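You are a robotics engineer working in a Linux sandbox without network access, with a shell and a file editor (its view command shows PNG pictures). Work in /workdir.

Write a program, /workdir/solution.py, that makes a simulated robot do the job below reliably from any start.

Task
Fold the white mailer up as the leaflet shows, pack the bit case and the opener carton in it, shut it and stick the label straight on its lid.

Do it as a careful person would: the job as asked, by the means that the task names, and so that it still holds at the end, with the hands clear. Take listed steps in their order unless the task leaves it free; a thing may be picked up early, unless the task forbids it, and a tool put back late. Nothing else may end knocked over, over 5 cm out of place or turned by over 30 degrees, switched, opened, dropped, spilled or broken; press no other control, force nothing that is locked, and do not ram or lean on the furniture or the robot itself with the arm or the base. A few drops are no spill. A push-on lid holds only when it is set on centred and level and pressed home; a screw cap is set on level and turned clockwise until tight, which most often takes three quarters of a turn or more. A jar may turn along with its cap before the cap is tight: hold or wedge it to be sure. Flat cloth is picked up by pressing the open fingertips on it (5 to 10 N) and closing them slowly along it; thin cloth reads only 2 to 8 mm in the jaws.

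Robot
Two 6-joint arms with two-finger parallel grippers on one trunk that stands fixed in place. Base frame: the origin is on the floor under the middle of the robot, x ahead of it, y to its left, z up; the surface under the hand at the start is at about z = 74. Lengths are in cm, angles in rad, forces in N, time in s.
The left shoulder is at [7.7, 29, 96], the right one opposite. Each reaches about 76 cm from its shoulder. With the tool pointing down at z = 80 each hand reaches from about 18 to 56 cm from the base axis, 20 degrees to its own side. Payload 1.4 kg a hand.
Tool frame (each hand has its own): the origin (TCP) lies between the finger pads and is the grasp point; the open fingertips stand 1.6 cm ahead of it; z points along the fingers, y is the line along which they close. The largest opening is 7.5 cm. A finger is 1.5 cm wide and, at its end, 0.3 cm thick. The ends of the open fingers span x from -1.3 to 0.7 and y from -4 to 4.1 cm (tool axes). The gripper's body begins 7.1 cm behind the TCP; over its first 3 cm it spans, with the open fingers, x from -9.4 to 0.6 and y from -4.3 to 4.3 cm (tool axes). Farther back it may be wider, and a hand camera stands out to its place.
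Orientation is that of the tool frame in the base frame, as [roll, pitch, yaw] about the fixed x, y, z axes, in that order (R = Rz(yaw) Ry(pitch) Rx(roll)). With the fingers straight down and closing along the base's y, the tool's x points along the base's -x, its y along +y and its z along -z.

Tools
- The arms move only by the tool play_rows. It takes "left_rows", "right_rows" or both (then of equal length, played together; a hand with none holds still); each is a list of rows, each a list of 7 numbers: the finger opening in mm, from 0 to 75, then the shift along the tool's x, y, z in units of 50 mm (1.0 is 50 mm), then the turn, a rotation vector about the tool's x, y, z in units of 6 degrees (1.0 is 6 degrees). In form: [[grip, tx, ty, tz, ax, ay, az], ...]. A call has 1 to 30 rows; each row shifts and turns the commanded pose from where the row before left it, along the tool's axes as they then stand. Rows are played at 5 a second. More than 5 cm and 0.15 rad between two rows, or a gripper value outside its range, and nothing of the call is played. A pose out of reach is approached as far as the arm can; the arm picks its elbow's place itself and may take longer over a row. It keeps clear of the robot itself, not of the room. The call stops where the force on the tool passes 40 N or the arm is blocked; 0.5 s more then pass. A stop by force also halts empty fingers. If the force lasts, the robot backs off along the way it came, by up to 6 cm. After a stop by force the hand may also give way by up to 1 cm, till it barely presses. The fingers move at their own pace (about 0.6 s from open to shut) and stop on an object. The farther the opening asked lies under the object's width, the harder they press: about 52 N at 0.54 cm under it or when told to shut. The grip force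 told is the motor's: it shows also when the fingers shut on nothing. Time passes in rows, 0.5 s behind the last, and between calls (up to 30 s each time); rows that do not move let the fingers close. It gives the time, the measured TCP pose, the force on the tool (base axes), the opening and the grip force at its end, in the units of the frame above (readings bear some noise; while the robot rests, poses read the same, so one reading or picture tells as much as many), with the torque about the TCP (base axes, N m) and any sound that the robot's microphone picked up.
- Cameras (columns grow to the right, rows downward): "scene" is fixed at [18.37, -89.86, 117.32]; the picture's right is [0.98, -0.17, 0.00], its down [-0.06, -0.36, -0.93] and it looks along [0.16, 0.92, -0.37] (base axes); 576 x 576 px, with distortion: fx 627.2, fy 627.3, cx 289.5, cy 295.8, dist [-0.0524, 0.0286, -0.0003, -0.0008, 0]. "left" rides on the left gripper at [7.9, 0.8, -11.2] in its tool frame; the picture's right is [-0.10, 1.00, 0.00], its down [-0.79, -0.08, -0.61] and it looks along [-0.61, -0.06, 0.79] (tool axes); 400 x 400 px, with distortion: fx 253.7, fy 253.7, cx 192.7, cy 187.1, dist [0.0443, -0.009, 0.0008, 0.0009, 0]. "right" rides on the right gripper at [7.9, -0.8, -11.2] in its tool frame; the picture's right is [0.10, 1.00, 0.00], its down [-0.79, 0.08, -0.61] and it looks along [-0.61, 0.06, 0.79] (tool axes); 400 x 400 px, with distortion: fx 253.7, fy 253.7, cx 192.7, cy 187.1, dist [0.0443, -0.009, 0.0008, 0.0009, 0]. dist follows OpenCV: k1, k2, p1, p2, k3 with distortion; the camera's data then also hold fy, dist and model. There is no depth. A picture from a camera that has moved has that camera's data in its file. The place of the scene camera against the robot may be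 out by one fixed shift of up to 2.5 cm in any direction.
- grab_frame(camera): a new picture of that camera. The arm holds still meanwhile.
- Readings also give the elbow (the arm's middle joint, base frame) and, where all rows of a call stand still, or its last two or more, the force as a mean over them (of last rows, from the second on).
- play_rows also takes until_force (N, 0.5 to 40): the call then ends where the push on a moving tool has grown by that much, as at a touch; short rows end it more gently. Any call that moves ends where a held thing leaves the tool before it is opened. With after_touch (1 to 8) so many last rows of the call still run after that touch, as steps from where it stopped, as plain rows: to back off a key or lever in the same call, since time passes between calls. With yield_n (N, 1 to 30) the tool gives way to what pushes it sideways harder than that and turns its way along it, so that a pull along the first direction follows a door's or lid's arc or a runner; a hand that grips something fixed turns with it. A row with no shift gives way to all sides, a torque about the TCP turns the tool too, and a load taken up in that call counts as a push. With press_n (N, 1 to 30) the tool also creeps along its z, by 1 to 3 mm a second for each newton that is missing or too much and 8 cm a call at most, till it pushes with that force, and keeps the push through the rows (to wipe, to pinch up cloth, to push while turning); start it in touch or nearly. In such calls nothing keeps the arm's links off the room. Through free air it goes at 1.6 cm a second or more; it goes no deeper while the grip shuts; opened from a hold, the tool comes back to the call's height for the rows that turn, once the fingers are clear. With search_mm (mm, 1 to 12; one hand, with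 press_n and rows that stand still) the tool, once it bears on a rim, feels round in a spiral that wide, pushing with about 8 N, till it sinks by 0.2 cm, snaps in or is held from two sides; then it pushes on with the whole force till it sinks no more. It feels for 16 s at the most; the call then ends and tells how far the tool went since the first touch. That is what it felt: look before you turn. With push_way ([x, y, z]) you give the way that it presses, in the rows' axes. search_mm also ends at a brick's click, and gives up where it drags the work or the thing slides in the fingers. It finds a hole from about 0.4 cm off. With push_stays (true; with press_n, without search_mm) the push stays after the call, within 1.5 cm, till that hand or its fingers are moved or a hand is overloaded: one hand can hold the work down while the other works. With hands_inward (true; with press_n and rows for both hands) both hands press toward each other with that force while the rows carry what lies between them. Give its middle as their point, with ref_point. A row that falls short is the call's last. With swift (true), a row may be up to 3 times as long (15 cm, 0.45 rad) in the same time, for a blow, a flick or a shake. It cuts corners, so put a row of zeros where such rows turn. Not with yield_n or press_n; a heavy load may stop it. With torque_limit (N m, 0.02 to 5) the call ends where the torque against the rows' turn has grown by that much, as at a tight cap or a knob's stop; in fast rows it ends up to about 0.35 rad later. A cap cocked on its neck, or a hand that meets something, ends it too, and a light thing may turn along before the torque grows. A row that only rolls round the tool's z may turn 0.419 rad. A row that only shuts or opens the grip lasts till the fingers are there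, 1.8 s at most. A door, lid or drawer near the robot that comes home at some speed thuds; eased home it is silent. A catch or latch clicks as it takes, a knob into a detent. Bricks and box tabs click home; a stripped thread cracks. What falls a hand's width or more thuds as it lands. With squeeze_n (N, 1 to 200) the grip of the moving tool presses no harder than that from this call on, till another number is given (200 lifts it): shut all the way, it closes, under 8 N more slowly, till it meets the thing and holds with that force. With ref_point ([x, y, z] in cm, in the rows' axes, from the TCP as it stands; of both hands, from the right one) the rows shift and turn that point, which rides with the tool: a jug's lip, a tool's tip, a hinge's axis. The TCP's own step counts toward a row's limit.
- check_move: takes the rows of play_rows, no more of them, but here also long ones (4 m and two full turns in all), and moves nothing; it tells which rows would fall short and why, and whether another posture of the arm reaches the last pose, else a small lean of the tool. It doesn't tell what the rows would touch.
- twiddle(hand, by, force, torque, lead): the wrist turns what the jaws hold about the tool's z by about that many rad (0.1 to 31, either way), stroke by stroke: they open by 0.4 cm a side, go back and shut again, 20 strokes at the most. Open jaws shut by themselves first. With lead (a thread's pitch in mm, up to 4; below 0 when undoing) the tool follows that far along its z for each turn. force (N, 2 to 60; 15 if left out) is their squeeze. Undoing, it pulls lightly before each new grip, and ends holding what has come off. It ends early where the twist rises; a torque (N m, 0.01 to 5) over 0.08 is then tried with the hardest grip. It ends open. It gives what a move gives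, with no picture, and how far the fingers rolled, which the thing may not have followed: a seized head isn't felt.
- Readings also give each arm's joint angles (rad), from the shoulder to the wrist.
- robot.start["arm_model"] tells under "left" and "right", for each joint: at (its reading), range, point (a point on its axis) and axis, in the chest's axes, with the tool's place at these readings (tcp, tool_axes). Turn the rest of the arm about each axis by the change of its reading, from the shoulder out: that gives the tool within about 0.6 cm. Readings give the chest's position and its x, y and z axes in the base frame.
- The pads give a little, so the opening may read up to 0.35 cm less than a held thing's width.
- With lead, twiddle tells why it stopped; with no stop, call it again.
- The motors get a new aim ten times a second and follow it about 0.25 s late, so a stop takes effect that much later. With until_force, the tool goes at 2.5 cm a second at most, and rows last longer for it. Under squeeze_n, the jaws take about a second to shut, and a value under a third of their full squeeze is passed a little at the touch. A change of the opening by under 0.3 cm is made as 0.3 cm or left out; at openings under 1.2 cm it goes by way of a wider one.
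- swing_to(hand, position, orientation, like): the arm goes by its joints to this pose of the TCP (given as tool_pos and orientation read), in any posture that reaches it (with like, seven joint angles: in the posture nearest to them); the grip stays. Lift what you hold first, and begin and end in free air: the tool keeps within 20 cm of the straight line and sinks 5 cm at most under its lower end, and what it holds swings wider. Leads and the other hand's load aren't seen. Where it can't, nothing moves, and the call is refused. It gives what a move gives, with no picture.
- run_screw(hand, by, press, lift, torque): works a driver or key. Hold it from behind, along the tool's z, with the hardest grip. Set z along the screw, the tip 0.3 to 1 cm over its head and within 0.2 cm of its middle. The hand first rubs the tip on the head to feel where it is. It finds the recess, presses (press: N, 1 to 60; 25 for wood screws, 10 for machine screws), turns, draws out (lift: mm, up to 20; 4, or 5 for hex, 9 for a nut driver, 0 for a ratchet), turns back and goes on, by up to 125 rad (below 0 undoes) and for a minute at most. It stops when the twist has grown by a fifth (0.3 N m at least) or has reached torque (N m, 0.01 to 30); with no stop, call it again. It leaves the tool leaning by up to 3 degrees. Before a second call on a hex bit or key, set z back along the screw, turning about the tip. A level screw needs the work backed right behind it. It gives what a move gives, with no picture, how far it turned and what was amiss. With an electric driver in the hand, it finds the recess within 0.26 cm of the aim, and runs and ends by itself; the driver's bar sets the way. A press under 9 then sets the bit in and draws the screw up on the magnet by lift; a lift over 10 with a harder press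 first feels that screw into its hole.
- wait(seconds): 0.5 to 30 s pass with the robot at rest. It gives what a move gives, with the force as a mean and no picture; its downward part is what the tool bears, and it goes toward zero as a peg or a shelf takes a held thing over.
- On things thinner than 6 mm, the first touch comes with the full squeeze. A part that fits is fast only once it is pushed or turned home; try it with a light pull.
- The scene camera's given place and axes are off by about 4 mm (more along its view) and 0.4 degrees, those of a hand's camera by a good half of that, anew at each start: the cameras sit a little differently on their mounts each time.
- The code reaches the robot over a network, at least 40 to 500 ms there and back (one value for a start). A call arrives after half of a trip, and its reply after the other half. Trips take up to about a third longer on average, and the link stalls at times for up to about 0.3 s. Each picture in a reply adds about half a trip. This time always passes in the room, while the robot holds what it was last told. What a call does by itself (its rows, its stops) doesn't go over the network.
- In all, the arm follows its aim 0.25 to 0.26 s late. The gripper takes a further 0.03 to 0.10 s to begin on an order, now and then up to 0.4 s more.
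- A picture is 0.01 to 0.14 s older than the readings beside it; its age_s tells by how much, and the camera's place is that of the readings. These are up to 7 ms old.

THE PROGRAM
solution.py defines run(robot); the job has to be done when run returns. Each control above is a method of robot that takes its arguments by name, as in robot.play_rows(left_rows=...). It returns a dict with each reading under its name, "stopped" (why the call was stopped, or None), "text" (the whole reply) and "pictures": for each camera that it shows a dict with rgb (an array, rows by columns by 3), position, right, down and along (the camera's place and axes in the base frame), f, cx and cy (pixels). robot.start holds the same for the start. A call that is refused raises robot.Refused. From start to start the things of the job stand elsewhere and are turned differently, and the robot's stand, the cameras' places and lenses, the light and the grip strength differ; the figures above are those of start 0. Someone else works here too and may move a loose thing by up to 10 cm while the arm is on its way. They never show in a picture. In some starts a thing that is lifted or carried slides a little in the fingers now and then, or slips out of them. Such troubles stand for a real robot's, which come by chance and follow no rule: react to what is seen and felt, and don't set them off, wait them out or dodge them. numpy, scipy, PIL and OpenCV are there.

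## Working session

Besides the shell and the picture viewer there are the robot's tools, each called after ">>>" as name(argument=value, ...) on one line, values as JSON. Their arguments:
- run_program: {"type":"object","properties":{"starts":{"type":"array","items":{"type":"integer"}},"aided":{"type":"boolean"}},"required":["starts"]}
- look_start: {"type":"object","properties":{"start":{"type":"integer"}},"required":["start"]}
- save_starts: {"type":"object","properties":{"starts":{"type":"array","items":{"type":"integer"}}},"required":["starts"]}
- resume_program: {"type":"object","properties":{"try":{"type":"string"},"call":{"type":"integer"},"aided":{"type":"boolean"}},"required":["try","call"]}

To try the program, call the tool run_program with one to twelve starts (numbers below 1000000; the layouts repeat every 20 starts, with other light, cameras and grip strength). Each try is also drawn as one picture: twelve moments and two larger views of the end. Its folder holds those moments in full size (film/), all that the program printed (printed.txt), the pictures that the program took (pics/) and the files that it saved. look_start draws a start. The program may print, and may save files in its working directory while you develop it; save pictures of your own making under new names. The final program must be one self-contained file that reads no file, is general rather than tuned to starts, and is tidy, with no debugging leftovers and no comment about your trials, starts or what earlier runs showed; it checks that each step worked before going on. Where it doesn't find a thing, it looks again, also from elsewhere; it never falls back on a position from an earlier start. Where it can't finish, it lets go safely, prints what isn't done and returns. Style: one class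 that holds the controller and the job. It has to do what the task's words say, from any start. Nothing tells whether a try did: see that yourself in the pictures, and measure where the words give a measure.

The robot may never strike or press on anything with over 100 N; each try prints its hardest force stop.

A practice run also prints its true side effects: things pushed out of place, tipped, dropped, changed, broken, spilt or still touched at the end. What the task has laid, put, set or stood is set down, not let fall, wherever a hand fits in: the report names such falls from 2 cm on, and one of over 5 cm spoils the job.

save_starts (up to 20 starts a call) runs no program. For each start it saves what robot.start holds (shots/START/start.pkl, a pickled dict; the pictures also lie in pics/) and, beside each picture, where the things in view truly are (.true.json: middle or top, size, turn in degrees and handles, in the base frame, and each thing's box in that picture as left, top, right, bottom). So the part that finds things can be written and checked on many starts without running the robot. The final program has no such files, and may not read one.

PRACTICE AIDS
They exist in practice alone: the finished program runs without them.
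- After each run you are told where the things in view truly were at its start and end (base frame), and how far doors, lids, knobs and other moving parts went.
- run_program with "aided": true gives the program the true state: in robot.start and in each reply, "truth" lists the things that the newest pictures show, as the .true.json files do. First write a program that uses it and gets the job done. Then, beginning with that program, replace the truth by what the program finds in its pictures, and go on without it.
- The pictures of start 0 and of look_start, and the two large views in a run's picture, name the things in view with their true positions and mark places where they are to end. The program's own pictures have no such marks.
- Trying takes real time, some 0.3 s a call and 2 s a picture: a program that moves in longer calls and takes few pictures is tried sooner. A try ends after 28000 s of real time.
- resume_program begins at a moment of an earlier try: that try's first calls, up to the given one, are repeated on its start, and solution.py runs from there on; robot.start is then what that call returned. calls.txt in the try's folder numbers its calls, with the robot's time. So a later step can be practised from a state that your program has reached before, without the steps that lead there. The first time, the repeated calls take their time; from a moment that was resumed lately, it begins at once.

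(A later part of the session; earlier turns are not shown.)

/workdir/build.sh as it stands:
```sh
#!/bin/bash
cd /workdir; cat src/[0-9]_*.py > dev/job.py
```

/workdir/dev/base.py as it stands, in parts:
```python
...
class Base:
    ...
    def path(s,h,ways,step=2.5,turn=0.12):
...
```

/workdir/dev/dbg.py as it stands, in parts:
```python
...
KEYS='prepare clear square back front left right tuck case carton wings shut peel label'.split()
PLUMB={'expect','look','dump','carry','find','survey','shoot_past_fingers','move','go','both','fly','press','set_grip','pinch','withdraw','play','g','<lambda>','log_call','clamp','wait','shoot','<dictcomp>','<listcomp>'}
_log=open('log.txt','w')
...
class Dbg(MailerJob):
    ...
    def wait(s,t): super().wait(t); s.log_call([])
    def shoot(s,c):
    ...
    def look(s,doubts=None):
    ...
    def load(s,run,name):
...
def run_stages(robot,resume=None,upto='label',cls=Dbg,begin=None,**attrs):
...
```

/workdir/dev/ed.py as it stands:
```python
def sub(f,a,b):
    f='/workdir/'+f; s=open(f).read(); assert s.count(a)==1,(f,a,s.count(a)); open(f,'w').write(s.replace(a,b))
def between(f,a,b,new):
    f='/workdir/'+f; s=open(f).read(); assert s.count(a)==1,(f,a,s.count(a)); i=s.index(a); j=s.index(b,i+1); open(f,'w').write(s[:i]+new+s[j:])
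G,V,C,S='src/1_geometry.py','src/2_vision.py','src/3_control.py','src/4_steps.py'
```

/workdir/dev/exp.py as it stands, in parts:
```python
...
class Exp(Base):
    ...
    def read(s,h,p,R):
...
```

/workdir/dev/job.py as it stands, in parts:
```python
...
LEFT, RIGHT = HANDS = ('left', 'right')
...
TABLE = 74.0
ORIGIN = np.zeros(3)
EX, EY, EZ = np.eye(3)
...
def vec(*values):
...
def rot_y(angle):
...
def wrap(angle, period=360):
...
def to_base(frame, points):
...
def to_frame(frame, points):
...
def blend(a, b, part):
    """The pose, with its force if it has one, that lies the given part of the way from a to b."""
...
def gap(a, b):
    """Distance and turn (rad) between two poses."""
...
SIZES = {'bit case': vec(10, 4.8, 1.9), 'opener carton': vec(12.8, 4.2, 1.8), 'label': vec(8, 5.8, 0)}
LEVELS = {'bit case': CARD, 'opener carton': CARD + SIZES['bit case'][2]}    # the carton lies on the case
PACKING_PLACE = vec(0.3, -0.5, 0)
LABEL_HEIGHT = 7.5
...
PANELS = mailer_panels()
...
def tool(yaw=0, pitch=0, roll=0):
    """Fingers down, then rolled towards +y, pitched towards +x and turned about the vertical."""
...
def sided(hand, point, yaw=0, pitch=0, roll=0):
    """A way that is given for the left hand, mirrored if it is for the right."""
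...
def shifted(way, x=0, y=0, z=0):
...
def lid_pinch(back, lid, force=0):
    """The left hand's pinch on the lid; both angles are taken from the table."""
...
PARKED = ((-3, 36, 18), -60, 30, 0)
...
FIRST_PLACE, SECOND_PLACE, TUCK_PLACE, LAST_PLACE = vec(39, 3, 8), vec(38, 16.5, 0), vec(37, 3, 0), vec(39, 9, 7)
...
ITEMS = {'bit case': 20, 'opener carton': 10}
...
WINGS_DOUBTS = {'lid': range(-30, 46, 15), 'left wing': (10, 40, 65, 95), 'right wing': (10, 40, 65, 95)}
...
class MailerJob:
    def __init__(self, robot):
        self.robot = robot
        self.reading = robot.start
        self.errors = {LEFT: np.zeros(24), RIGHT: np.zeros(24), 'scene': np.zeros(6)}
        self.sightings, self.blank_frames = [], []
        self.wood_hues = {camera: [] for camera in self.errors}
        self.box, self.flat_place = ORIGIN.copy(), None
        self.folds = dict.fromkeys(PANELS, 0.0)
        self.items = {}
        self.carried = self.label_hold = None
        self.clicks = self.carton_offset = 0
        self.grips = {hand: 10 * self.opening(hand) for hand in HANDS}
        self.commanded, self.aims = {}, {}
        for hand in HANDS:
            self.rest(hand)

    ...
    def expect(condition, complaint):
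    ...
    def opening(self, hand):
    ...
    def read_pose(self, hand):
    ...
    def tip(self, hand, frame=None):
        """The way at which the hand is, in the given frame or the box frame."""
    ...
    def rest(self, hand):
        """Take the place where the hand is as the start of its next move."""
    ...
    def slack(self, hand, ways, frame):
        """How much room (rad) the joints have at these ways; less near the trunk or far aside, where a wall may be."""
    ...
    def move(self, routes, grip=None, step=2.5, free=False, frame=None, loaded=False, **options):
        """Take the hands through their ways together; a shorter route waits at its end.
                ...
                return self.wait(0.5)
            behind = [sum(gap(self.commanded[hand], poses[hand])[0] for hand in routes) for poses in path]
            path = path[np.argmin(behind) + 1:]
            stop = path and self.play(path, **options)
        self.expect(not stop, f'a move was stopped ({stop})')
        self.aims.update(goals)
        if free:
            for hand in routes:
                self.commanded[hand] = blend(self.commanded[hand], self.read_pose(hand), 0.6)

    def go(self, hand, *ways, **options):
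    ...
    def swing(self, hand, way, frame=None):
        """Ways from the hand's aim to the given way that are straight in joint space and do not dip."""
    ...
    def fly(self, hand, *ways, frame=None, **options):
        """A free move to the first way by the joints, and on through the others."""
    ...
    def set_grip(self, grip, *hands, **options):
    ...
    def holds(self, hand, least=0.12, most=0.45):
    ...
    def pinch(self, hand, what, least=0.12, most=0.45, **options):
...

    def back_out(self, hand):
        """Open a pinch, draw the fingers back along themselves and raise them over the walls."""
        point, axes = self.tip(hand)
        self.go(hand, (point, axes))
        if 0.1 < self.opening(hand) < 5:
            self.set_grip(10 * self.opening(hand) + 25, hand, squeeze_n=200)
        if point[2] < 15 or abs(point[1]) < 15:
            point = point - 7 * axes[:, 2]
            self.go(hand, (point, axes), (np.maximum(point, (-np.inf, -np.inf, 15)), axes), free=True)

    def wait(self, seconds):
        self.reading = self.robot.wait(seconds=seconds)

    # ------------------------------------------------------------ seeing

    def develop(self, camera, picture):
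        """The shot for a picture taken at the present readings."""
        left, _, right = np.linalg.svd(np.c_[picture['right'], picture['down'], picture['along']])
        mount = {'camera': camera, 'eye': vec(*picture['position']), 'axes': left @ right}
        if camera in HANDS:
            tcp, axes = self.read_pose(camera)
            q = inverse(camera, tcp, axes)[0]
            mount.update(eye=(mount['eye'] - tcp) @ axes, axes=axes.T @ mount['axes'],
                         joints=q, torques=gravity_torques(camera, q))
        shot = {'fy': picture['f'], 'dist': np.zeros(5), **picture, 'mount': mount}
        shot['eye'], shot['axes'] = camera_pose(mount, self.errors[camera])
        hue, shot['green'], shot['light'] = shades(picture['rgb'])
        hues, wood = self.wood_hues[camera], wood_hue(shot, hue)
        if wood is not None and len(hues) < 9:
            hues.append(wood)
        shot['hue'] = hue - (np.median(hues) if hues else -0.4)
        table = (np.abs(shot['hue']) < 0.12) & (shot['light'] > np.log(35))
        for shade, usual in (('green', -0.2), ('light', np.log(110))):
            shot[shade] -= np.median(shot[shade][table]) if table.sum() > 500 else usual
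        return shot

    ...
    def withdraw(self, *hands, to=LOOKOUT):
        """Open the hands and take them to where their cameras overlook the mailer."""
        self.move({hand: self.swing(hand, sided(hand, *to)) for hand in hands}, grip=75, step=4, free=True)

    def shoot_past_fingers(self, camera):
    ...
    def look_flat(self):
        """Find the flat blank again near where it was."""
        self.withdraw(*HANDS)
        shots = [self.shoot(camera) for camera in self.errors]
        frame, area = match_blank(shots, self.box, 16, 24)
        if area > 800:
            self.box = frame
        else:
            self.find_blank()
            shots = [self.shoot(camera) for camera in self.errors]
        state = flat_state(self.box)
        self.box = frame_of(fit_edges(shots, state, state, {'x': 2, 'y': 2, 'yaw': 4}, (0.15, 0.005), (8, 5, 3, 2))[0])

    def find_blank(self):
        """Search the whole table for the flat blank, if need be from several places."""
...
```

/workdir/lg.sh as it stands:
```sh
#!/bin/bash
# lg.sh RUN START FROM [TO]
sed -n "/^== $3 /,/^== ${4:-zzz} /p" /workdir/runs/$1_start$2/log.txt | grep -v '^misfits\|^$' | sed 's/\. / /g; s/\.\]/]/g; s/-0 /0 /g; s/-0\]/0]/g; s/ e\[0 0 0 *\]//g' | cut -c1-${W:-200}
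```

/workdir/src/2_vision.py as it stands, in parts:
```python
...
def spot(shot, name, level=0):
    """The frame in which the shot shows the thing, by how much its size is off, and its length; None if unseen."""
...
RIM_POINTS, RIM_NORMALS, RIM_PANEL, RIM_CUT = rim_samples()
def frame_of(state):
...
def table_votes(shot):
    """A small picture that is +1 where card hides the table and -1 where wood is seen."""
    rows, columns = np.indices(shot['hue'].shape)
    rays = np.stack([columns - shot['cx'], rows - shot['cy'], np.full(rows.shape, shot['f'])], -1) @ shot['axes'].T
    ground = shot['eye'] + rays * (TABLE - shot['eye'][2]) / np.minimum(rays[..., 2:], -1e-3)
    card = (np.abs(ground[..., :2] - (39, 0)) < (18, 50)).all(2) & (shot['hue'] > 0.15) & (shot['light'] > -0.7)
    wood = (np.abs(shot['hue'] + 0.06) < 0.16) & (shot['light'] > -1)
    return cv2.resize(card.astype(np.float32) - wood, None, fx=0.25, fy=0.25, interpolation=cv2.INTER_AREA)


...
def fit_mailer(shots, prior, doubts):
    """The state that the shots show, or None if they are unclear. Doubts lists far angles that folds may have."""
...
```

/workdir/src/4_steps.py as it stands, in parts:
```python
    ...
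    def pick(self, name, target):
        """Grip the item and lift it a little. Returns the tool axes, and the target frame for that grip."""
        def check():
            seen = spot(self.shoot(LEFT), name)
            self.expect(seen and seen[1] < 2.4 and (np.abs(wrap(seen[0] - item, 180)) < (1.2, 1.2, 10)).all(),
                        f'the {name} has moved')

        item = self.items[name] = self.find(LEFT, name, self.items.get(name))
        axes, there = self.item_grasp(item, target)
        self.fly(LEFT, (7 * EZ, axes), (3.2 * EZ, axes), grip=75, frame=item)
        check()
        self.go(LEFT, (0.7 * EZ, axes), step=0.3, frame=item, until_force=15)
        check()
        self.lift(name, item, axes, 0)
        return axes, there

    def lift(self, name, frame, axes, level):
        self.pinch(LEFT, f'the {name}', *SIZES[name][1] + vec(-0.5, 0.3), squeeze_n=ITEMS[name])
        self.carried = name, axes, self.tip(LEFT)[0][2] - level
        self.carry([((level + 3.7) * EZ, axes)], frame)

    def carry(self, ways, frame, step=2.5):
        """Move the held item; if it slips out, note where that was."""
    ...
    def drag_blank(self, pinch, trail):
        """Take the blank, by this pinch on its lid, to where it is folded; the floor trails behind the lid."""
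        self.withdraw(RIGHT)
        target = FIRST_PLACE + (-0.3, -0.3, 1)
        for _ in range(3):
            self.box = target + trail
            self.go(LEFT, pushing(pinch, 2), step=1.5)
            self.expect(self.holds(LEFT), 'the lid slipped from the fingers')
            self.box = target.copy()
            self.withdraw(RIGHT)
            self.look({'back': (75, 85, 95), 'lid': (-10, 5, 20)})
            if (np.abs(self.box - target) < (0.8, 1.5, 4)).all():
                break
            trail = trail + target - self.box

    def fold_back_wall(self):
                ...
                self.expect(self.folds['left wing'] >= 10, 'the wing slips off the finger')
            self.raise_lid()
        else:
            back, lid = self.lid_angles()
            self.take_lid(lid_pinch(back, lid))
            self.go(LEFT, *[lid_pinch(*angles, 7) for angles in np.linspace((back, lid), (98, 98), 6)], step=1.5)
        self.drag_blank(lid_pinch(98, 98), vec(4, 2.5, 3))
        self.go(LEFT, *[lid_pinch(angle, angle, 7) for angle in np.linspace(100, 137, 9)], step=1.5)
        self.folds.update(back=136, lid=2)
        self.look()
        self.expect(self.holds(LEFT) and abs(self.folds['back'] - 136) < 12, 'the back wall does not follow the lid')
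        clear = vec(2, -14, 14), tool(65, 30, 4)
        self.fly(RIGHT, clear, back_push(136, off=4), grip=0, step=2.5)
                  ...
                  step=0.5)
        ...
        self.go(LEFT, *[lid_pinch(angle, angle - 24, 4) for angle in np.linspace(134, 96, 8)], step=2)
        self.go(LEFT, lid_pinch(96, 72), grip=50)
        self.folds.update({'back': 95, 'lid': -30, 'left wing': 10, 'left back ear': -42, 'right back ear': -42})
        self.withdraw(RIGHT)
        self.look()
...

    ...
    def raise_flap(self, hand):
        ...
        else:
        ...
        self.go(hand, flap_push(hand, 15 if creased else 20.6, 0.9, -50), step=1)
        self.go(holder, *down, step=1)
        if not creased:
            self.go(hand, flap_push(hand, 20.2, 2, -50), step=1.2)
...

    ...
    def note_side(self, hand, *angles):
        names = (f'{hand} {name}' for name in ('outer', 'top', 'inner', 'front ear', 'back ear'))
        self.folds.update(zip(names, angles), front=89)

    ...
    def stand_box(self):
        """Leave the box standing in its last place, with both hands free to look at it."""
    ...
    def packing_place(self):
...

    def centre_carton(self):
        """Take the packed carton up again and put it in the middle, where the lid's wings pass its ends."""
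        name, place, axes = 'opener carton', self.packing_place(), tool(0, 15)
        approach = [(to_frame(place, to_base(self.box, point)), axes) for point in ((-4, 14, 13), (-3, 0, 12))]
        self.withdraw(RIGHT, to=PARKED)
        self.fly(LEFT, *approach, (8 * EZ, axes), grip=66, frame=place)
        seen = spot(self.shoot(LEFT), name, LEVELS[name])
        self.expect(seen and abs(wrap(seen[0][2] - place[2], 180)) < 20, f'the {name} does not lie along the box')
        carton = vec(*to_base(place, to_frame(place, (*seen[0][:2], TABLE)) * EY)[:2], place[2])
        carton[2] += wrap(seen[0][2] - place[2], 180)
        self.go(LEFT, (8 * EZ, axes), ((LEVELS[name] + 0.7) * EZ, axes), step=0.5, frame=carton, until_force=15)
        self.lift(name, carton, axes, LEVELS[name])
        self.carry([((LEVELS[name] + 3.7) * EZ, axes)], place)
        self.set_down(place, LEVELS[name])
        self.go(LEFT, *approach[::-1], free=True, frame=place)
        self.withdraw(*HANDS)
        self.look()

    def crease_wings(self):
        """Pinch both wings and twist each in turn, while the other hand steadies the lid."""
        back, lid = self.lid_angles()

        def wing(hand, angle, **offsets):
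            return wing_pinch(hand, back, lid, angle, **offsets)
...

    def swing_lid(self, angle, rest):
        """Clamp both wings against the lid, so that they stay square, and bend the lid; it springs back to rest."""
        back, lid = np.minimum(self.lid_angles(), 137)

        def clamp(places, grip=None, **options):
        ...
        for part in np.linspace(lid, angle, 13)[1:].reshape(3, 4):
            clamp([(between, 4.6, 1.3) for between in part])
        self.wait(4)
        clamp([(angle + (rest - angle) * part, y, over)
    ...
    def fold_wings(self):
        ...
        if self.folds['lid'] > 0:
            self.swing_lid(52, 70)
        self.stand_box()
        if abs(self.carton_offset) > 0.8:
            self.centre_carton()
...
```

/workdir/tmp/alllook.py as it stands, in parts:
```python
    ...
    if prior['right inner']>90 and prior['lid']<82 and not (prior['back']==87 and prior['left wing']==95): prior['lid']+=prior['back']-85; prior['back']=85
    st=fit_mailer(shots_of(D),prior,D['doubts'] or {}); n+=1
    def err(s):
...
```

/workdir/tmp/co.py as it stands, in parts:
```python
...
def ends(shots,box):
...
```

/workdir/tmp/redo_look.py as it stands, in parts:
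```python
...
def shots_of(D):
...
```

View /workdir/tmp/ov.png

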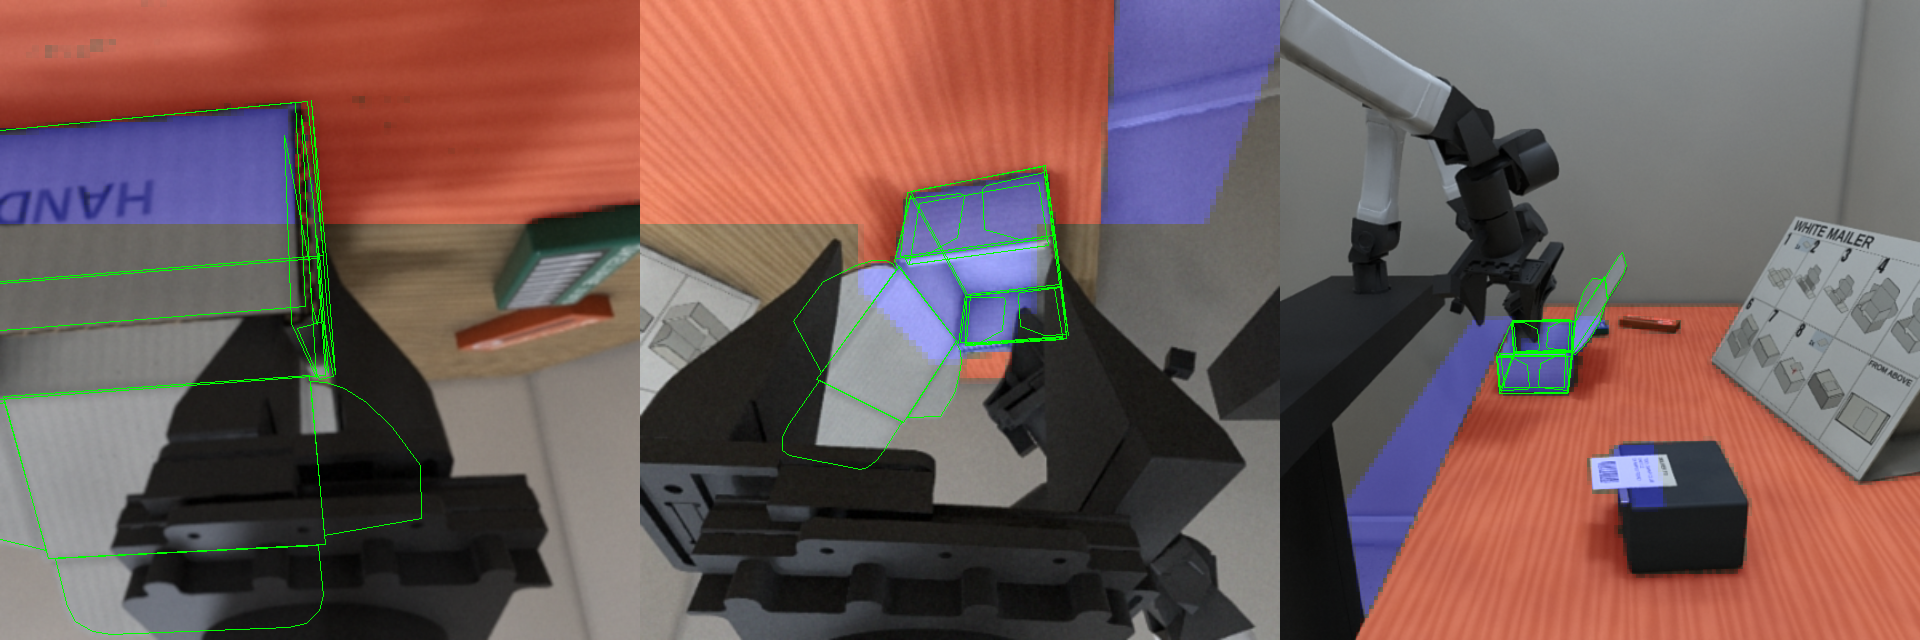

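```bash
cd /workdir/dev && python3 - <<'E'
from ed import *
sub(V,"""    card = (np.abs(ground[..., :2] - (39, 0)) < (18, 50)).all(2) & (shot['hue'] > 0.15) & (shot['light'] > -0.7)
""","""    table = (ground[..., 0] > shot['table front']) & (ground[..., 0] < 57) & (np.abs(ground[..., 1]) < 48)
    card = table & (shot['hue'] > 0.15) & (shot['light'] > -0.7)
""")
sub(C,"""        self.box, self.flat_place = ORIGIN.copy(), None
""","""        self.box, self.flat_place, self.table_front = ORIGIN.copy(), None, 21
""")
sub(C,"""**picture, 'mount': mount}""","""**picture, 'mount': mount, 'table front': self.table_front}""")
sub(S,"""        self.find_blank()
        self.flat_place =""","""        self.find_blank()
        self.table_front = max(self.table_front, to_base(self.box, RIM_POINTS)[:, 0].min())
        self.flat_place =""")
E
cd /workdir && ./build.sh && cd tmp && python3 - <<'E'
s=open('alllook.py').read()
s=s.replace("    st=fit_mailer(shots_of(D)","    b0=pickle.load(open(f.rsplit('/',1)[0]+'/ck_clear.pkl','rb'))[0]['box']\n    for x in D['shots']: x['table front']=max(21,to_base(b0,RIM_POINTS)[:,0].min())\n    if f.rsplit('/',2)[1] in('126_start66',) : continue\n    st=fit_mailer(shots_of(D)")
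open('alllook.py','w').write(s)
E
(python3 alllook.py 126 > a126.txt 2>&1 &) ; timeout 560 python3 alllook.py 124 > a124.txt 2>&1; sleep 10; cat a126.txt a124.txt | cut -c1-150 | grep -v 'start34/look_5'
```

```text
126_start32/look_389.pkl swing_lid:1712 old 1.8 [ 0.1 -0.2  0.1] new 1.9 [ 0.1 -0.2  0.1]
126_start33/look_347.pkl review:1899 old 14.0 [ -7.8   7.9 -23.8] new 9 None
126_start60/look_348.pkl crease_tuck:1616 old 2.1 [ 0.2 -0.2 -0.3] new 0.5 [ 0.2 -0.2 -0.2]
126_start63/look_381.pkl fold_wings:1723 old 1.7 [-0.5 -0.9 -1.7] new 0.4 [ 0.2  0.1 -0.5]
126_start72/look_189.pkl fold_side:1562 old 1.7 [ 0.1 -0.1  0.3] new 0.2 [ 0.1 -0.1  0.3]
126_start77/look_325.pkl crease_tuck:1604 old 1.4 [0.4 0.  0.3] new 0.4 [0.1 0.3 0.5]
126_start77/look_349.pkl crease_tuck:1604 old 1.9 [ 0.3 -0.  -0.4] new 0.5 [0.2 0.3 0.1]
126_start77/look_373.pkl crease_tuck:1604 old 1.8 [ 1.6 -0.   0.7] new 0.6 [0.3 0.4 0.2]
126_start77/look_385.pkl crease_tuck:1616 old 2.1 [ 1.9 -0.   1. ] new 0.4 [ 0.2 -0.1  0.1]
126_start77/look_574.pkl swing_lid:1712 old 3.6 [-0.2 -0.   0.2] new 3.5 [-0.3  0.   0.1]
126_start77/look_600.pkl review:1899 old 0.3 [-0.1 -0.  -0.1] new 0.8 [-0.3  0.4  0.6]
126_start77/look_616.pkl review:1899 old 0.3 [-0.1 -0.  -0.1] new 0.7 [-0.4  0.3  0.6]
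126_start77/look_633.pkl review:1899 old 0.3 [-0.2  0.  -0. ] new 0.9 [-0.4  0.6  0.6]
287
124_start33/look_304.pkl raise_flap:1489 old 0.8 [ 0.2  0.7 -0.4] new 0.4 [ 0.2  0.3 -0.4]
124_start33/look_427.pkl fold_wings:1717 old 0.2 [-0.1 -0.1  0.2] new 0.6 [ 0.2  0.  -0.7]
124_start34/look_313.pkl raise_flap:1489 old 0.7 [ 0.  -0.5 -0.1] new 0.2 [ 0.  0. -0.]
124_start35/look_274.pkl raise_flap:1489 old 0.5 [-0.  -0.3 -0.2] new 0.9 [ 0.2 -0.8 -0.5]
124_start39/look_305.pkl raise_flap:1489 old 0.8 [-0.2 -0.6  0.3] new 0.4 [ 0.  -0.3  0.2]
124_start40/look_270.pkl fold_side:1557 old 0.7 [ 0.1 -0.5 -0.2] new 0.3 [ 0.1 -0.  -0.2]
124_start46/look_113.pkl drag_blank:1340 old 3.5 [-2.1 -0.3  7.3] new 0.1 [ 0.  -0.1  0.1]
124_start46/look_325.pkl fold_side:1565 old 0.2 [ 0.  -0.1  0.3] new 0.6 [ 0.  -0.5  0.3]
124_start46/look_430.pkl fold_wings:1717 old 0.8 [-0.4  0.1  1.7] new 0.3 [ 0.1  0.1 -0.5]
124_start47/look_296.pkl raise_flap:1489 old 0.9 [-0.2 -0.8  0.5] new 0.5 [-0.2 -0.3  0.3]
306
```

```bash
cd /workdir/dev && python3 - <<'E'
from ed import *
sub(G,"PACKING_PLACE = vec(0.3, -0.5, 0)","PACKING_PLACE = vec(0.3, -0.25, 0)")
sub(C,"""                self.commanded[hand] = blend(self.commanded[hand], self.read_pose(hand), 0.6)
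""","""                poses = self.commanded[hand], self.read_pose(hand)
                self.commanded[hand] = blend(*poses, 0.6 / max(gap(*poses)[0], 1))
""")
between(C,"    def back_out(self, hand):","    def wait(self, seconds):",'''    def back_out(self, hand):
        """Open a pinch, draw the fingers back in their own plane and raise them over the walls."""
        point, axes = self.tip(hand)

        def way_out(turn):
            back = point - 7 * axes @ rot_y(turn)[:, 2]
            return [(np.maximum(back, (-np.inf, -np.inf, z)), axes) for z in (point[2], 15)]

        self.go(hand, (point, axes))
        if 0.1 < self.opening(hand) < 5:
            self.set_grip(10 * self.opening(hand) + 25, hand, squeeze_n=200)
        if point[2] < 15 or abs(point[1]) < 15:
            routes = map(way_out, (0, 25, -25, 50, -50))
            self.go(hand, *max(routes, key=lambda ways: min(self.slack(hand, ways, self.box), 0.02)), free=True)

''')
sub(C,'''        """Open the hands and take them to where their cameras overlook the mailer."""
        self.move({hand: self.swing(hand, sided(hand, *to)) for hand in hands}, grip=75, step=4, free=True)
''','''        """Open the hands and take them to where their cameras overlook the mailer, short of a wall on the left."""
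        def route(hand):
            way = sided(hand, *to)
            return self.swing(hand, shifted(way, y=min(0, 31 - to_base(self.box, way[0])[1])))

        self.move({hand: route(hand) for hand in hands}, grip=75, step=4, free=True)
''')
sub(S,"""        self.folds.update(back=136, lid=2)
        self.look()
        self.expect(self.holds(LEFT) and abs(self.folds['back'] - 136) < 12, 'the back wall does not follow the lid')
""","""        self.expect(self.holds(LEFT), 'the lid slipped from the fingers')
        self.folds.update(back=136, lid=2)
        self.look()
        self.folds.update({'back': 95, 'lid': -30, 'left wing': 10, 'left back ear': -42, 'right back ear': -42})
""")
sub(S,"""        self.go(LEFT, lid_pinch(96, 72), grip=50)
        self.folds.update({'back': 95, 'lid': -30, 'left wing': 10, 'left back ear': -42, 'right back ear': -42})
""","""        self.go(LEFT, lid_pinch(96, 72), grip=50)
""")
sub(S,"""        self.go(holder, *down, step=1)
""","""        self.go(holder, down[0], step=1, until_force=20)
        self.go(holder, down[1], step=1)
""")
sub(S,"self.folds.update(zip(names, angles), front=89)","self.folds.update(zip(names, angles), front=89, back=85)")
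sub(S,'''        self.lift(name, item, axes, 0)
        return axes, there

    def lift(self, name, frame, axes, level):
        self.pinch(LEFT, f'the {name}', *SIZES[name][1] + vec(-0.5, 0.3), squeeze_n=ITEMS[name])
        self.carried = name, axes, self.tip(LEFT)[0][2] - level
        self.carry([((level + 3.7) * EZ, axes)], frame)
''','''        self.grip_item(name)
        self.carried = name, axes, self.tip(LEFT)[0][2]
        self.carry([(3.7 * EZ, axes)], item)
        return axes, there

    def grip_item(self, name):
        self.pinch(LEFT, f'the {name}', *SIZES[name][1] + vec(-0.5, 0.3), squeeze_n=ITEMS[name])
''')
between(S,"    def centre_carton(self):","    def crease_wings(self):",'''    def centre_carton(self):
        """Take the packed carton by its sides and shift it to the middle, where the lid's wings pass its ends."""
        name, place, axes = 'opener carton', self.packing_place(), tool(0, 22)

        def way(share, z):
            return vec(-share * self.carton_offset, 0, LEVELS[name] + z), axes

        approach = [(to_frame(place, to_base(self.box, point)), axes) for point in ((-4, 14, 13), (-3, 0, 12))]
        self.withdraw(RIGHT, to=PARKED)
        self.fly(LEFT, *approach, way(0, 6), grip=66, frame=place)
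        seen = spot(self.shoot(LEFT), name, LEVELS[name])
        self.expect(seen and abs(wrap(seen[0][2] - place[2], 180)) < 20, f'the {name} does not lie along the box')
        carton = vec(*to_base(place, to_frame(place, (*seen[0][:2], TABLE)) * EY)[:2], place[2])
        carton[2] += wrap(seen[0][2] - place[2], 180)
        self.go(LEFT, way(0.5, 6), way(0.5, 0.7), step=0.5, frame=carton, until_force=15)
        self.grip_item(name)
        self.go(LEFT, way(0.4, 1.5), way(-0.5, 1.5), way(-0.5, 0.6), step=0.5, frame=place)
        self.set_grip(10 * self.opening(LEFT) + 10, LEFT, squeeze_n=200)
        self.go(LEFT, way(-0.5, 6), *approach[::-1], free=True, frame=place)
        self.withdraw(*HANDS)
        self.look()

''')
sub(S,'''    def swing_lid(self, angle, rest):
        """Clamp both wings against the lid, so that they stay square, and bend the lid; it springs back to rest."""
''','''    def swing_lid(self, angle, rest, pull=0):
        """Clamp both wings against the lid, so that they stay square, and bend the lid; it springs back to rest.

        Opening the lid pushes the box away, which a pull towards the robot makes up for.
        """
''')
sub(S,"""            clamp([(between, 4.6, 1.3) for between in part])
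""","""            self.box[0] -= pull / 3
            clamp([(between, 4.6, 1.3) for between in part])
""")
sub(S,"""            self.swing_lid(52, 70)
        self.stand_box()
""","""            self.swing_lid(52, 70, self.box[0] + 2 - LAST_PLACE[0])
        elif self.folds['lid'] < -15:
            self.stand_box()
""")
E
cd /workdir && ./build.sh && grep -n "lift(" src/4_steps.py | head; sed -i "s/'wait','shoot',/'wait','shoot','grip_item','route',/" dev/dbg.py; W=200 ./lg.sh 126 66 back | sed -n 36,62p
```

```text
134:        self.go(LEFT, *[lid_lift(angle, wing=wing) for angle in range(6, 49, 6)], step=2)
136:        self.go(LEFT, *[lid_lift(angle, wing=wing) for angle in (40, 30, 20, 10, 4)], lid_lift(4), step=2)
137:        self.go(LEFT, *[lid_lift(angle) for angle in (*range(12, 67, 9), 75, 85, 96)], step=2)
139:            self.go(LEFT, lid_lift(96, grip), grip=grip)
115 [213] drag_blank:1340 R[-1.1 -21 15 ] e[-0.1 0 0 ] F[6 0 1] o7.5 | box[ 1.2  0  -0.1]
118 LOOK drag_blank:1341 [39.8 2.9 9.2] back93 lid6 Lwing8 w0.04 264/296 ERR [-0.1 0 0.3] 
119 [218] fold_back_wall:1361 L[-3.8 6.5 8.6] e[0 0 -0.1] F[-1 1 8] o0.21 | back 135 lid 2 box[0  0  -0.7]
122 LOOK fold_back_wall:1363 [39.7 3 8.6] back180 w0.01 324/352 ERR [-0.1 0 0.1] back+44
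!!!! FAIL fold the back wall the back wall does not follow the lid ['fold_back_wall:1364']
124 [223] back_out:1034 L[-3.6 6.3 8.7] e[0.1 -0.1 0.1] F[-1 1 0] o0.21 | box[ 0.2 -0.1 -0.1]
125 [224] back_out:1036 L[-3.6 6.3 8.6] e[0.1 0 0 ] F[1 0 3] o2.71 | back 130 Lwing 12
126 [226] back_out:1039 L[-5.9 9.2 10.8] F[1 -2 -2] o2.71 | back 116 Louter 0 box[-5   3.1  9.4]t5 !! out of reach left hand out of reach, approached as far as the arm can: row 2 (row 2: joint 3 at it
127 [227] back_out:1039 L[-6 9.4 11 ] F[1 -2 -2] o2.71 | back 114 box[-5   3.1  9.4]t7 !! out of reach left hand out of reach, approached as far as the arm can: row 1 (row 1: joint 3 at its end (1 is 
128 [228] back_out:1039 L[-7.5 11.5 14.6] e[-1.5 2.1 3.6] F[-1 -1 -3] o2.72 | back 84 box[ -9.3   7  -22.9]t34
129 [230] back_out:1034 R[-1.9 -21.1 14.9] F[0 -1 2] o7.5 | box[ -9.2   7.1 -23.5]t34
130 [232] back_out:1039 R[-3 -23.9 21 ] e[0 0 -0.2] F[3 0 -1] o7.5 | box[ -9.2   7.1 -23.5]t34
131 [235] review:1898 L[-0.9 21.1 15.1] e[0.1 0.1 0.1] F[-4 1 -2] o7.49 R[-1.1 -20.8 15.3] e[-0.1 0.2 0.3] F[0 0 2] o7.5 | box[-9.4 19.3 21.2]t79 heard: thud
134 LOOK review:1899 [24.4 0.3 -0.5] w0.01 140/164 ERR [-3.5 -21 -28.3] back+96 Lwing-4
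135 [241] take_lid:1327 L[-2.6 17.1 4 ] F[-2 1 1] o7.49 | box[ 3.3 21  28.3]t75 !! out of reach left hand out of reach, approached as far as the arm can: row 7 (row 7: the arm would meet the robot's b
136 [242] take_lid:1327 L[-2.6 17.1 4 ] F[-1 1 2] o7.49 | box[ 3.3 21  28.3]t75 !! out of reach left hand out of reach, approached as far as the arm can: row 1 (row 1: the arm would meet the robot's b
137 [243] take_lid:1327 L[-2.6 17.1 4 ] F[-1 0 1] o7.49 | box[ 3.3 21  28.3]t75 !! out of reach left hand out of reach, approached as far as the arm can: row 1 (row 1: the arm would meet the robot's b
138 [244] take_lid:1327 L[-2.6 17.1 4 ] F[-2 1 2] o7.49 | box[ 3.3 21  28.3]t75 !! out of reach left hand out of reach, approached as far as the arm can: row 1 (row 1: the arm would meet the robot's b
139 [246] take_lid:1327 L[-2.6 17.1 4 ] F[-1 0 1] o7.49 | box[ 3.3 21  28.3]t75 !! out of reach left hand out of reach, approached as far as the arm can: row 1 (row 1: the arm would meet the robot's b
140 [247] take_lid:1327 L[-2.6 17.1 4 ] F[-1 1 1] o7.49 | box[ 3.3 21  28.3]t75 !! out of reach left hand out of reach, approached as far as the arm can: row 1 (row 1: the arm would meet the robot's b
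141 [248] take_lid:1327 L[-2.6 17.1 4 ] F[-1 1 0] o7.49 | box[ 3.3 21  28.3]t75 !! out of reach left hand out of reach, approached as far as the arm can: row 1 (row 1: the arm would meet the robot's b
142 [249] take_lid:1328 L[-2.6 17.1 4 ] F[-1 0 1] o7.49 | box[ 3.3 21  28.3]t75 !! out of reach left hand out of reach, approached as far as the arm can: row 1 (row 1: the arm would meet the robot's b
!!!! FAIL fold the back wall a move was stopped (out of reach) ['fold_back_wall:1358', 'take_lid:1328']
144 [251] back_out:1034 L[-2.6 17.1 4 ] F[-1 2 1] o7.49 | box[ 3.3 21  28.3]t75
145 [253] back_out:1039 L[-1.7 15.8 14.9] e[0 0.1 -0.1] F[0 0 -3] o7.49 | box[ 3.3 21  28.3]t75
146 [254] back_out:1034 R[17.6 -17.9 15.2] e[0.1 0 0 ] F[-3 0 0] o7.5 | box[ 3.3 21  28.3]t75
147 [257] review:1898 L[-1.1 21.2 15 ] e[-0.1 0.2 0 ] F[3 -1 1] o7.49 R[-1 -20.8 14.9] e[0 0.2 -0.1] F[2 0 1] o7.5 | box[ 3.3 21  28.3]t75
```

```bash
cd /workdir && for d in runs/12[346]_start*; do grep -E "LOOK (drag_blank|fold_back_wall)" $d/log.txt | head -4 | awk -v d=${d:5} '{match($0,/\[[^]]*\]/); b=substr($0,RSTART+1,RLENGTH-2); split(b,a," "); if ($3 ~ /drag/) {x=a[1];y=a[2];w=a[3]} else if(!done){printf "%s %.1f %.1f %.1f | ", substr(d,10), a[1]-x,a[2]-y,a[3]-w; done=1}}'; done; echo
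```

```text
21 -0.1 0.0 -0.3 | 22 0.4 -0.4 -0.7 | 23 -0.1 0.0 -0.4 | 24 -0.2 0.0 -0.9 | 25 0.0 0.0 -0.5 | 27 0.1 0.0 -0.5 | 28 -0.1 -0.1 -0.5 | 29 -0.1 0.0 -0.5 | 30 -0.2 0.1 -0.3 | 32 -0.2 0.0 -0.5 | 33 -0.2 0.1 -0.5 | 34 -0.2 0.2 -0.5 | 35 -0.2 0.0 -1.0 | 37 -0.2 0.2 -0.5 | 39 0.0 0.0 -0.6 | 40 -0.1 0.0 -0.3 | 43 -0.1 -0.1 -0.5 | 46 -0.1 0.2 -0.8 | 47 0.0 0.0 -0.3 | 51 -0.2 0.0 -0.9 | 32 -0.3 0.2 -0.2 | 33 -0.2 0.0 0.0 | 34 -0.1 0.0 -0.5 | 41 -0.4 0.1 -0.3 | 43 -0.1 -0.2 -0.6 | 44 -0.2 0.0 -1.2 | 60 -0.5 0.4 -0.4 | 63 -0.1 -0.2 -0.6 | 66 -0.1 0.1 -0.6 | 72 -0.3 -0.2 -0.9 | 73 -0.3 0.2 -0.7 | 77 -0.3 0.4 -0.6 | 
```

```bash
cd /workdir/dev && python3 - <<'E'
from ed import *
sub(S,"""        self.folds.update(back=136, lid=2)
        self.look()
        self.folds.update({'back': 95, 'lid': -30, 'left wing': 10, 'left back ear': -42, 'right back ear': -42})
""","")
sub(S,"""        self.go(LEFT, lid_pinch(96, 72), grip=50)
""","""        self.go(LEFT, lid_pinch(96, 72), grip=50)
        self.folds.update({'back': 95, 'lid': -30, 'left wing': 10, 'left back ear': -42, 'right back ear': -42})
""")
E
cd /workdir && ./build.sh && cat > solution.py <<'E'
import sys; sys.path.insert(0,'/workdir/dev')
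from dbg import *
class T(Dbg):
    def load(s,run,name):
        super().load(run,name); s.robot.n=463; s.grips={h:75 for h in HANDS}; s.table_front=21
        D=pickle.load(open(f'/workdir/runs/{run}/look_463.pkl','rb'))['result']
        s.box=frame_of(D); s.folds={k:D[k] for k in PANELS}
        for h in HANDS: s.rest(h)
        s.withdraw(*HANDS); s.look(WINGS_DOUBTS)
def run(robot): run_stages(robot,resume=('126_start77','wings'),cls=T,upto='shut')
E
```

```text
(no output)
```

>>> resume_program(try="126_start77", call=463, aided=true)

```text
start 77: the program ran to its end; ended at 940 s after 64 calls; force stops 0; side effects: none; picture: runs/127_start77/film.png
truly, at the start (base frame, cm): white mailer middle [31.2, -1.3, 74.1], turned -100.0 degrees; bit case middle [27.2, 28.8, 74.9], turned -17.0 degrees; white mailer inside top [31.6, -1.4, 74.3], turned -100.0 degrees; opener carton middle [43.7, 27.7, 74.9], turned -177.0 degrees; label middle [44.2, -35.1, 81.5], turned -123.0 degrees; white mailer left inner wall middle [34.6, 17.8, 74.1], turned to 0.0 degrees (shut 90.0, open 0.0); white mailer left wall top middle [34.0, 14.4, 74.1], turned to 0.0 degrees (shut 90.0, open 0.0); white mailer left outer wall middle [33.4, 11.0, 74.1], turned to -0.0 degrees (shut 90.0, open 0.0); white mailer left back ear middle [41.5, 8.4, 74.1], turned to 0.0 degrees (shut 90.0, open 0.0); white mailer left front ear middle [24.9, 11.4, 74.1], turned to -0.0 degrees (shut 90.0, open 0.0); white mailer left lid wing middle [49.8, 6.1, 74.1], turned to 0.0 degrees (shut 90.0, open 0.0); white mailer right front ear middle [21.0, -11.0, 74.1], turned to -0.0 degrees (shut 90.0, open 0.0); white mailer right outer wall middle [29.1, -13.6, 74.1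], turned to -0.0 degrees (shut 90.0, open 0.0); white mailer right wall top middle [28.4, -17.0, 74.1], turned to 0.0 degrees (shut 90.0, open 0.0); white mailer front wall middle [22.8, 0.2, 74.1], turned to 0.0 degrees (shut 90.0, open 0.0); white mailer back wall middle [39.7, -2.8, 74.1], turned to -0.0 degrees (shut 90.0, open 0.0)
truly, at the end (base frame, cm): white mailer middle [40.6, 8.3, 74.1], turned -81.0 degrees; label middle [44.2, -35.1, 81.5], turned -123.0 degrees; white mailer left wall top middle [39.2, 17.2, 80.5], turned to 78.1 degrees (shut 90.0, open 0.0); white mailer right wall top middle [42.0, -0.6, 80.5], turned to 80.5 degrees (shut 90.0, open 0.0); white mailer left outer wall middle [39.2, 17.6, 77.3], turned to 89.7 degrees (shut 90.0, open 0.0); white mailer right outer wall middle [42.1, -0.9, 77.3], turned to 89.6 degrees (shut 90.0, open 0.0); white mailer left inner wall middle [39.3, 16.9, 77.5], turned to 101.1 degrees (shut 90.0, open 0.0); white mailer right inner wall middle [42.0, -0.2, 77.5], turned to 98.8 degrees (shut 90.0, open 0.0); white mailer lid middle [40.7, 8.3, 80.2], turned to 91.7 degrees (shut 90.0, open 0.0); white mailer tuck flap middle [35.6, 7.5, 77.2], turned to 87.9 degrees (shut 90.0, open 0.0); white mailer front wall middle [35.2, 7.5, 77.3], turned to 88.2 degrees (shut 90.0, open 0.0); white mailer back wall middle [45.9, 9.2, 77.3], turned to 90.9 degrees (shut 90.0, open 0.0); label feeder middle [47.8, -37.5, 77.7], turned -123.0 degrees; white mailer leaflet middle [72.2, -2.5, 87.3], turned -105.0 degrees
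truly, parts that move: white mailer left inner wall turns from 90 (shut) to 0 (open) degrees: 0 at the start, 0 to 110.2 on the way, 101.1 at the end; white mailer left wall top turns from 90 (shut) to 0 (open) degrees: 0 at the start, 0 to 82.7 on the way, 78.1 at the end; white mailer left outer wall turns from 90 (shut) to 0 (open) degrees: -0 at the start, -0 to 90.4 on the way, 89.7 at the end; white mailer left back ear turns from 90 (shut) to 0 (open) degrees: 0 at the start, -76.3 to 145.7 on the way, 89.5 at the end; white mailer left front ear turns from 90 (shut) to 0 (open) degrees: -0 at the start, -70.4 to 142.8 on the way, 89.5 at the end; white mailer left lid wing turns from 90 (shut) to 0 (open) degrees: 0 at the start, 0 to 162.8 on the way, 96.6 at the end; white mailer right front ear turns from 90 (shut) to 0 (open) degrees: -0 at the start, -70.4 to 146.9 on the way, 89.5 at the end; white mailer right outer wall turns from 90 (shut) to 0 (open) degrees: -0 at the start, -0 to 90.4 on the way, 89.6 at the end
```

```bash
cd /workdir && W=220 ./lg.sh 127 77 wings | head -70
```

```text
== wings call 467
468 [823] swing_lid:1721 L[3.4 11.8 10.8] e[-0.1 0.2 0 ] F[-2 -2 1] o5.5 R[3.8 -11.6 10.9] e[0.2 0 0.1] F[-1 -1 3] o5.44 | back 88 lid 18 tuck 55 box[-0.1  0.2 -0.3]
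469 [825] swing_lid:1722 L[3.7 6.4 11 ] e[0 0.2 0.1] F[0 3 2] o5.5 R[4 -6.4 10.9] e[0.2 -0.2 0 ] F[-4 -2 2] o5.44 | Lwing 121 Rwing 122
470 [826] swing_lid:1724 L[3.2 5.9 10.6] e[0.1 0.2 0 ] F[1 2 0] o3.1 R[3.4 -5.9 10.6] e[0.3 -0.2 -0.1] F[3 -1 -1] o3.17 | Lwing 130 Rwing 130 box[0.2 0.1 0.1]
471 [828] swing_lid:1724 L[3.5 5.2 10.6] e[0 0.2 -0.2] F[0 2 3] o2.43 R[3.6 -5.2 10.9] e[0.1 -0.2 0.1] F[-3 -2 2] o2.37 | Lwing 145 Rwing 148 box[ 0.2 -0.1  0.8]
472 [829] swing_lid:1724 L[3.8 5 10.7] e[0 0.3 -0.2] F[-3 2 1] o1.63 R[3.9 -4.8 10.9] e[0.1 -0.2 0 ] F[-3 -3 2] o1.7 | Lwing 157 Rwing 160
473 [831] swing_lid:1727 L[5.5 4.9 11.2] e[0 0.2 -0.1] F[-3 1 -1] o2.05 R[5.7 -4.9 11.3] e[0.2 -0.1 0.1] F[-4 -1 2] o2.02 | lid 6 Rwing 162 box[ 0.8 -0.2  0.1]
474 [833] swing_lid:1727 L[7.2 5 11.1] e[0.2 0.1 0.1] F[-4 -1 3] o2.05 R[7.4 -4.8 11.3] e[0.3 0 0.3] F[-6 -1 0] o2.05 | lid -10 Lwing 161 Rwing 164 box[ 1  -0.2  0.1]
475 [834] swing_lid:1727 L[8.6 4.9 10.5] e[0.1 0.1 0.2] F[-4 -1 2] o2.05 R[8.9 -4.8 10.8] e[0.4 0 0.5] F[-7 -1 2] o2.02 | lid -21 tuck 52 Lwing 163 box[ 1.6 -0.2  0.1]
476 [839] swing_lid:1728 
477 [841] swing_lid:1729 L[6.7 10.6 11.2] e[0.1 0.2 -0.2] F[2 1 -2] o4.03 R[6.9 -10.6 11.2] e[0.3 -0.1 -0.1] F[4 0 -2] o4.03 | lid -2 tuck 50 Lwing 96 Rwing 98 box[ 2.5 -0.5 -1.7]
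478 [843] swing_lid:1731 L[6.5 11.6 16.2] e[-0.1 0.2 -0.1] F[-1 -1 -2] o4.03 R[6.8 -11.5 16 ] e[0.2 -0.1 -0.3] F[3 0 -2] o4.03 
479 [845] swing_lid:1733 L[-0.9 20.9 15 ] e[0.1 -0.1 0 ] F[2 -2 0] o7.49 R[-0.8 -21 15.2] e[0.2 0 0.2] F[4 1 0] o7.49 
482 LOOK swing_lid:1734 [39.4 8 6.4] lid2 tuck51 Rwing100 w0.11 252/365 off1.8 ERR [-0.1 -0.1 0.2] lid+4
483 [850] centre_carton:1673 R[-3 -36.1 17.9] e[0 -0.1 -0.1] F[0 0 -2] o7.49 | box[ 0.1  0.1 -0.2]
484 [853] centre_carton:1674 L[-0.1 -0.2 8.1] e[-0.4 0.1 -0.1] F[-4 2 -1] o6.59 | lid -8
486 [857] centre_carton:1679 L[0.8 0.8 2.9] e[0.2 0.1 0.1] F[-2 2 3] o6.59 | box[0.5 0  2.1]t2
487 [860] centre_carton:1680 L[0.9 0.7 2.9] e[0.3 0 0 ] F[-3 2 1] o4.16 | lid -10 o[ 0.3  2   3.2 -1 ] box[0.6 0  1.6]t1
488 [862] centre_carton:1681 L[0.5 -1.1 2.9] e[0.2 0.1 0.1] F[0 1 3] o4.16 | lid -8 o[-0.3  0.2  3.2 -0.4] box[0.7 0.1 0.9]t1
489 [864] centre_carton:1682 L[0.5 -1 2.8] e[0.2 0.1 0 ] F[-2 2 1] o5.15 
490 [867] centre_carton:1683 L[-3.7 14.1 12.9] e[0.3 0.1 -0.1] F[4 -2 0] o5.15 | lid -3
491 [869] centre_carton:1684 L[-1 20.9 15 ] e[0 -0.1 0 ] F[3 1 0] o7.46 R[-1.3 -21 15.2] e[-0.3 0 0.2] F[-4 -1 0] o7.49 
494 LOOK centre_carton:1685 [40.1 8.1 7.7] w0.11 241/354 off0.1 ERR [0 -0.1 0.1] lid+4 Rwing+4
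495 [873] swing_lid:1721 L[5.3 12 11.1] e[0.2 0.1 -0.1] F[-3 -1 2] o5.44 R[5.3 -11.9 11.3] e[0.2 0 0 ] F[-3 1 2] o5.5 | box[ 0   0.1 -0.1]
496 [875] swing_lid:1722 L[5.4 6.8 11.2] e[0.1 0.2 0 ] F[0 2 3] o5.44 R[5.4 -6.6 11.3] e[0.1 0 0 ] F[-3 -3 3] o5.5 | Lwing 120 Rwing 123
497 [877] swing_lid:1724 L[4.8 6 11.1] e[0 0.2 -0.2] F[3 2 -3] o3.36 R[5 -6 11.1] e[0.2 -0.1 -0.1] F[4 -1 -1] o3.42 | lid -1 Lwing 131 Rwing 131 box[0.3 0.1 0.7]
498 [878] swing_lid:1724 L[5.1 5.4 11.2] e[-0.1 0.2 -0.1] F[-2 3 1] o2.66 R[5.5 -5.4 11.3] e[0.2 -0.1 0.1] F[-4 -3 2] o2.72 | Lwing 146 Rwing 146
499 [880] swing_lid:1724 L[5.6 4.9 11.2] e[0 0.1 -0.1] F[0 1 3] o2.14 R[5.8 -4.9 11.3] e[0.1 -0.1 0 ] F[-4 -3 1] o2.05 | Lwing 160 Rwing 158
500 [882] swing_lid:1727 L[4.3 4.7 10.8] e[0.1 0.1 -0.2] F[2 1 -1] o1.6 R[4.4 -4.8 10.9] e[0.2 -0.1 -0.1] F[4 0 -2] o1.66 | lid 13 Lwing 162 Rwing 160
501 [884] swing_lid:1727 L[3.1 4.8 10.3] e[0.2 0.2 0 ] F[4 1 0] o1.54 R[3.2 -4.6 10.4] e[0.3 0 0 ] F[3 -1 -1] o1.38 | lid 27 Rwing 163 box[ 0.2  0.2 -0.1]
502 [885] swing_lid:1727 L[2.1 4.7 9.5] e[0.2 0.1 0 ] F[0 2 3] o1.5 R[2.2 -4.6 9.5] e[0.2 0 0.1] F[1 -2 3] o1.38 | lid 42
503 [890] swing_lid:1728 
504 [892] swing_lid:1729 L[2.8 10.2 10.3] e[0.1 0.1 -0.1] F[-2 -2 0] o4.0 R[2.8 -10 10.2] e[0.1 0 -0.1] F[0 1 -2] o3.97 | lid 18 Lwing 97 Rwing 98
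505 [894] swing_lid:1731 L[2.8 11 15.1] e[0.1 0 -0.2] F[1 -2 -2] o4.0 R[2.9 -11 15.2] e[0.2 0 -0.2] F[0 2 -2] o3.97 
506 [897] swing_lid:1733 L[-0.9 21.1 15 ] e[0.1 0.1 0 ] F[1 0 -2] o7.49 R[-1 -20.9 15.1] e[0 0.1 0.1] F[-1 -1 -2] o7.49 
509 LOOK swing_lid:1734 [40.2 8.5 7.8] lid23 Lwing86 Rwing98 w0.12 197/304 off0.6 ERR [-0.1 0 0.5] lid+5 Lwing-11
== shut call 509
510 [903] lower_lid:1755 L[5.1 1.2 14.7] e[-0.2 0 -0.1] F[3 -1 -1] o0.0 R[1.1 -5.1 19.3] e[-0.1 0.1 0 ] F[-6 -2 -2] o0.0 | back 90 box[ 0.1 -0.1 -0.5]
511 [906] lower_lid:1758 R[-1.6 -1.1 15.6] e[0.2 0.1 0.1] F[4 2 1] o0.0 | lid 34 tuck 58
512 [908] lower_lid:1760 L[1.5 1.1 13.3] e[0.3 -0.1 0.1] F[5 0 1] o0.0 
513 [910] lower_lid:1761 L[0.5 1 12.2] e[0.6 -0.2 0.2] F[4 0 0] o0.0 R[-2.9 -1.2 14.2] F[5 2 0] o0.0 | lid 44
514 [914] lower_lid:1763 L[0.4 1.1 12.2] e[0.6 -0.1 0.2] F[3 0 0] o0.0 R[-4.2 -1.1 9.6] e[-0.6 0.1 -0.1] F[-5 -2 1] o0.0 | tuck 108
515 [915] lower_lid:1767 L[0.1 1.1 12 ] e[0.6 -0.1 0.3] F[4 0 1] o0.0 R[-4.1 -1.2 9.1] e[-0.5 0 -0.1] F[-2 1 3] o0.0 | lid 48 tuck 110 b[ 0.1 -1.5  1.2 -1 ] box[ 0.3 -0.1  0.2]
516 [917] lower_lid:1767 L[-0.4 1 11.4] e[0.5 -0.2 0.2] F[4 -1 2] o0.0 R[-4.1 -1.3 8.4] e[-0.4 -0.1 -0.2] F[-1 0 3] o0.0 | lid 53
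517 [918] lower_lid:1767 L[-0.9 1 10.7] e[0.3 -0.2 0.2] F[3 1 3] o0.0 R[-4.3 -1.3 7.9] e[-0.2 -0.1 -0.2] F[-1 -1 2] o0.0 | lid 59
518 [919] lower_lid:1767 L[-1.5 1.1 10.2] e[0 -0.1 0.2] F[2 -1 3] o0.0 R[-4.5 -1.4 7.5] e[-0.1 -0.2 -0.3] F[-1 0 0] o0.0 | lid 64 tuck 107
519 [920] lower_lid:1767 L[-2.1 1.2 9.7] e[-0.4 0 0 ] F[1 0 4] o0.0 R[-4.5 -1.3 7.5] e[0.2 -0.1 -0.2] F[2 3 -2] o0.0 | lid 69 tuck 103 box[ 0.5 -0.1  1.3]
520 [923] lower_lid:1769 R[-7 -7.6 12.3] e[1 0.4 0.3] F[3 2 0] o0.0 
521 [926] shut:1779 L[-3.4 1.9 6.3] e[-1 0.7 -0.8] F[1 1 14] o0.0 | lid 92 tuck 88
522 [933] shut:1780 
523 [936] shut:1782 L[0.1 1.5 12.4] e[-0.8 0.3 -0.6] F[-3 1 0] o0.0 
524 [939] shut:1784 L[-1.8 21.3 14.8] e[-0.8 0.3 -0.2] F[3 -1 0] o7.49 R[-0.5 -20.8 15.7] e[0.5 0.2 0.7] F[-4 0 -1] o7.49 
527 LOOK shut:1785 [40.6 8.5 9.4] lid86 w0.07 252/363 ERR [0 0.1 0.3] lid-6 Lwing-7 Rwing-8
== end call 527
```

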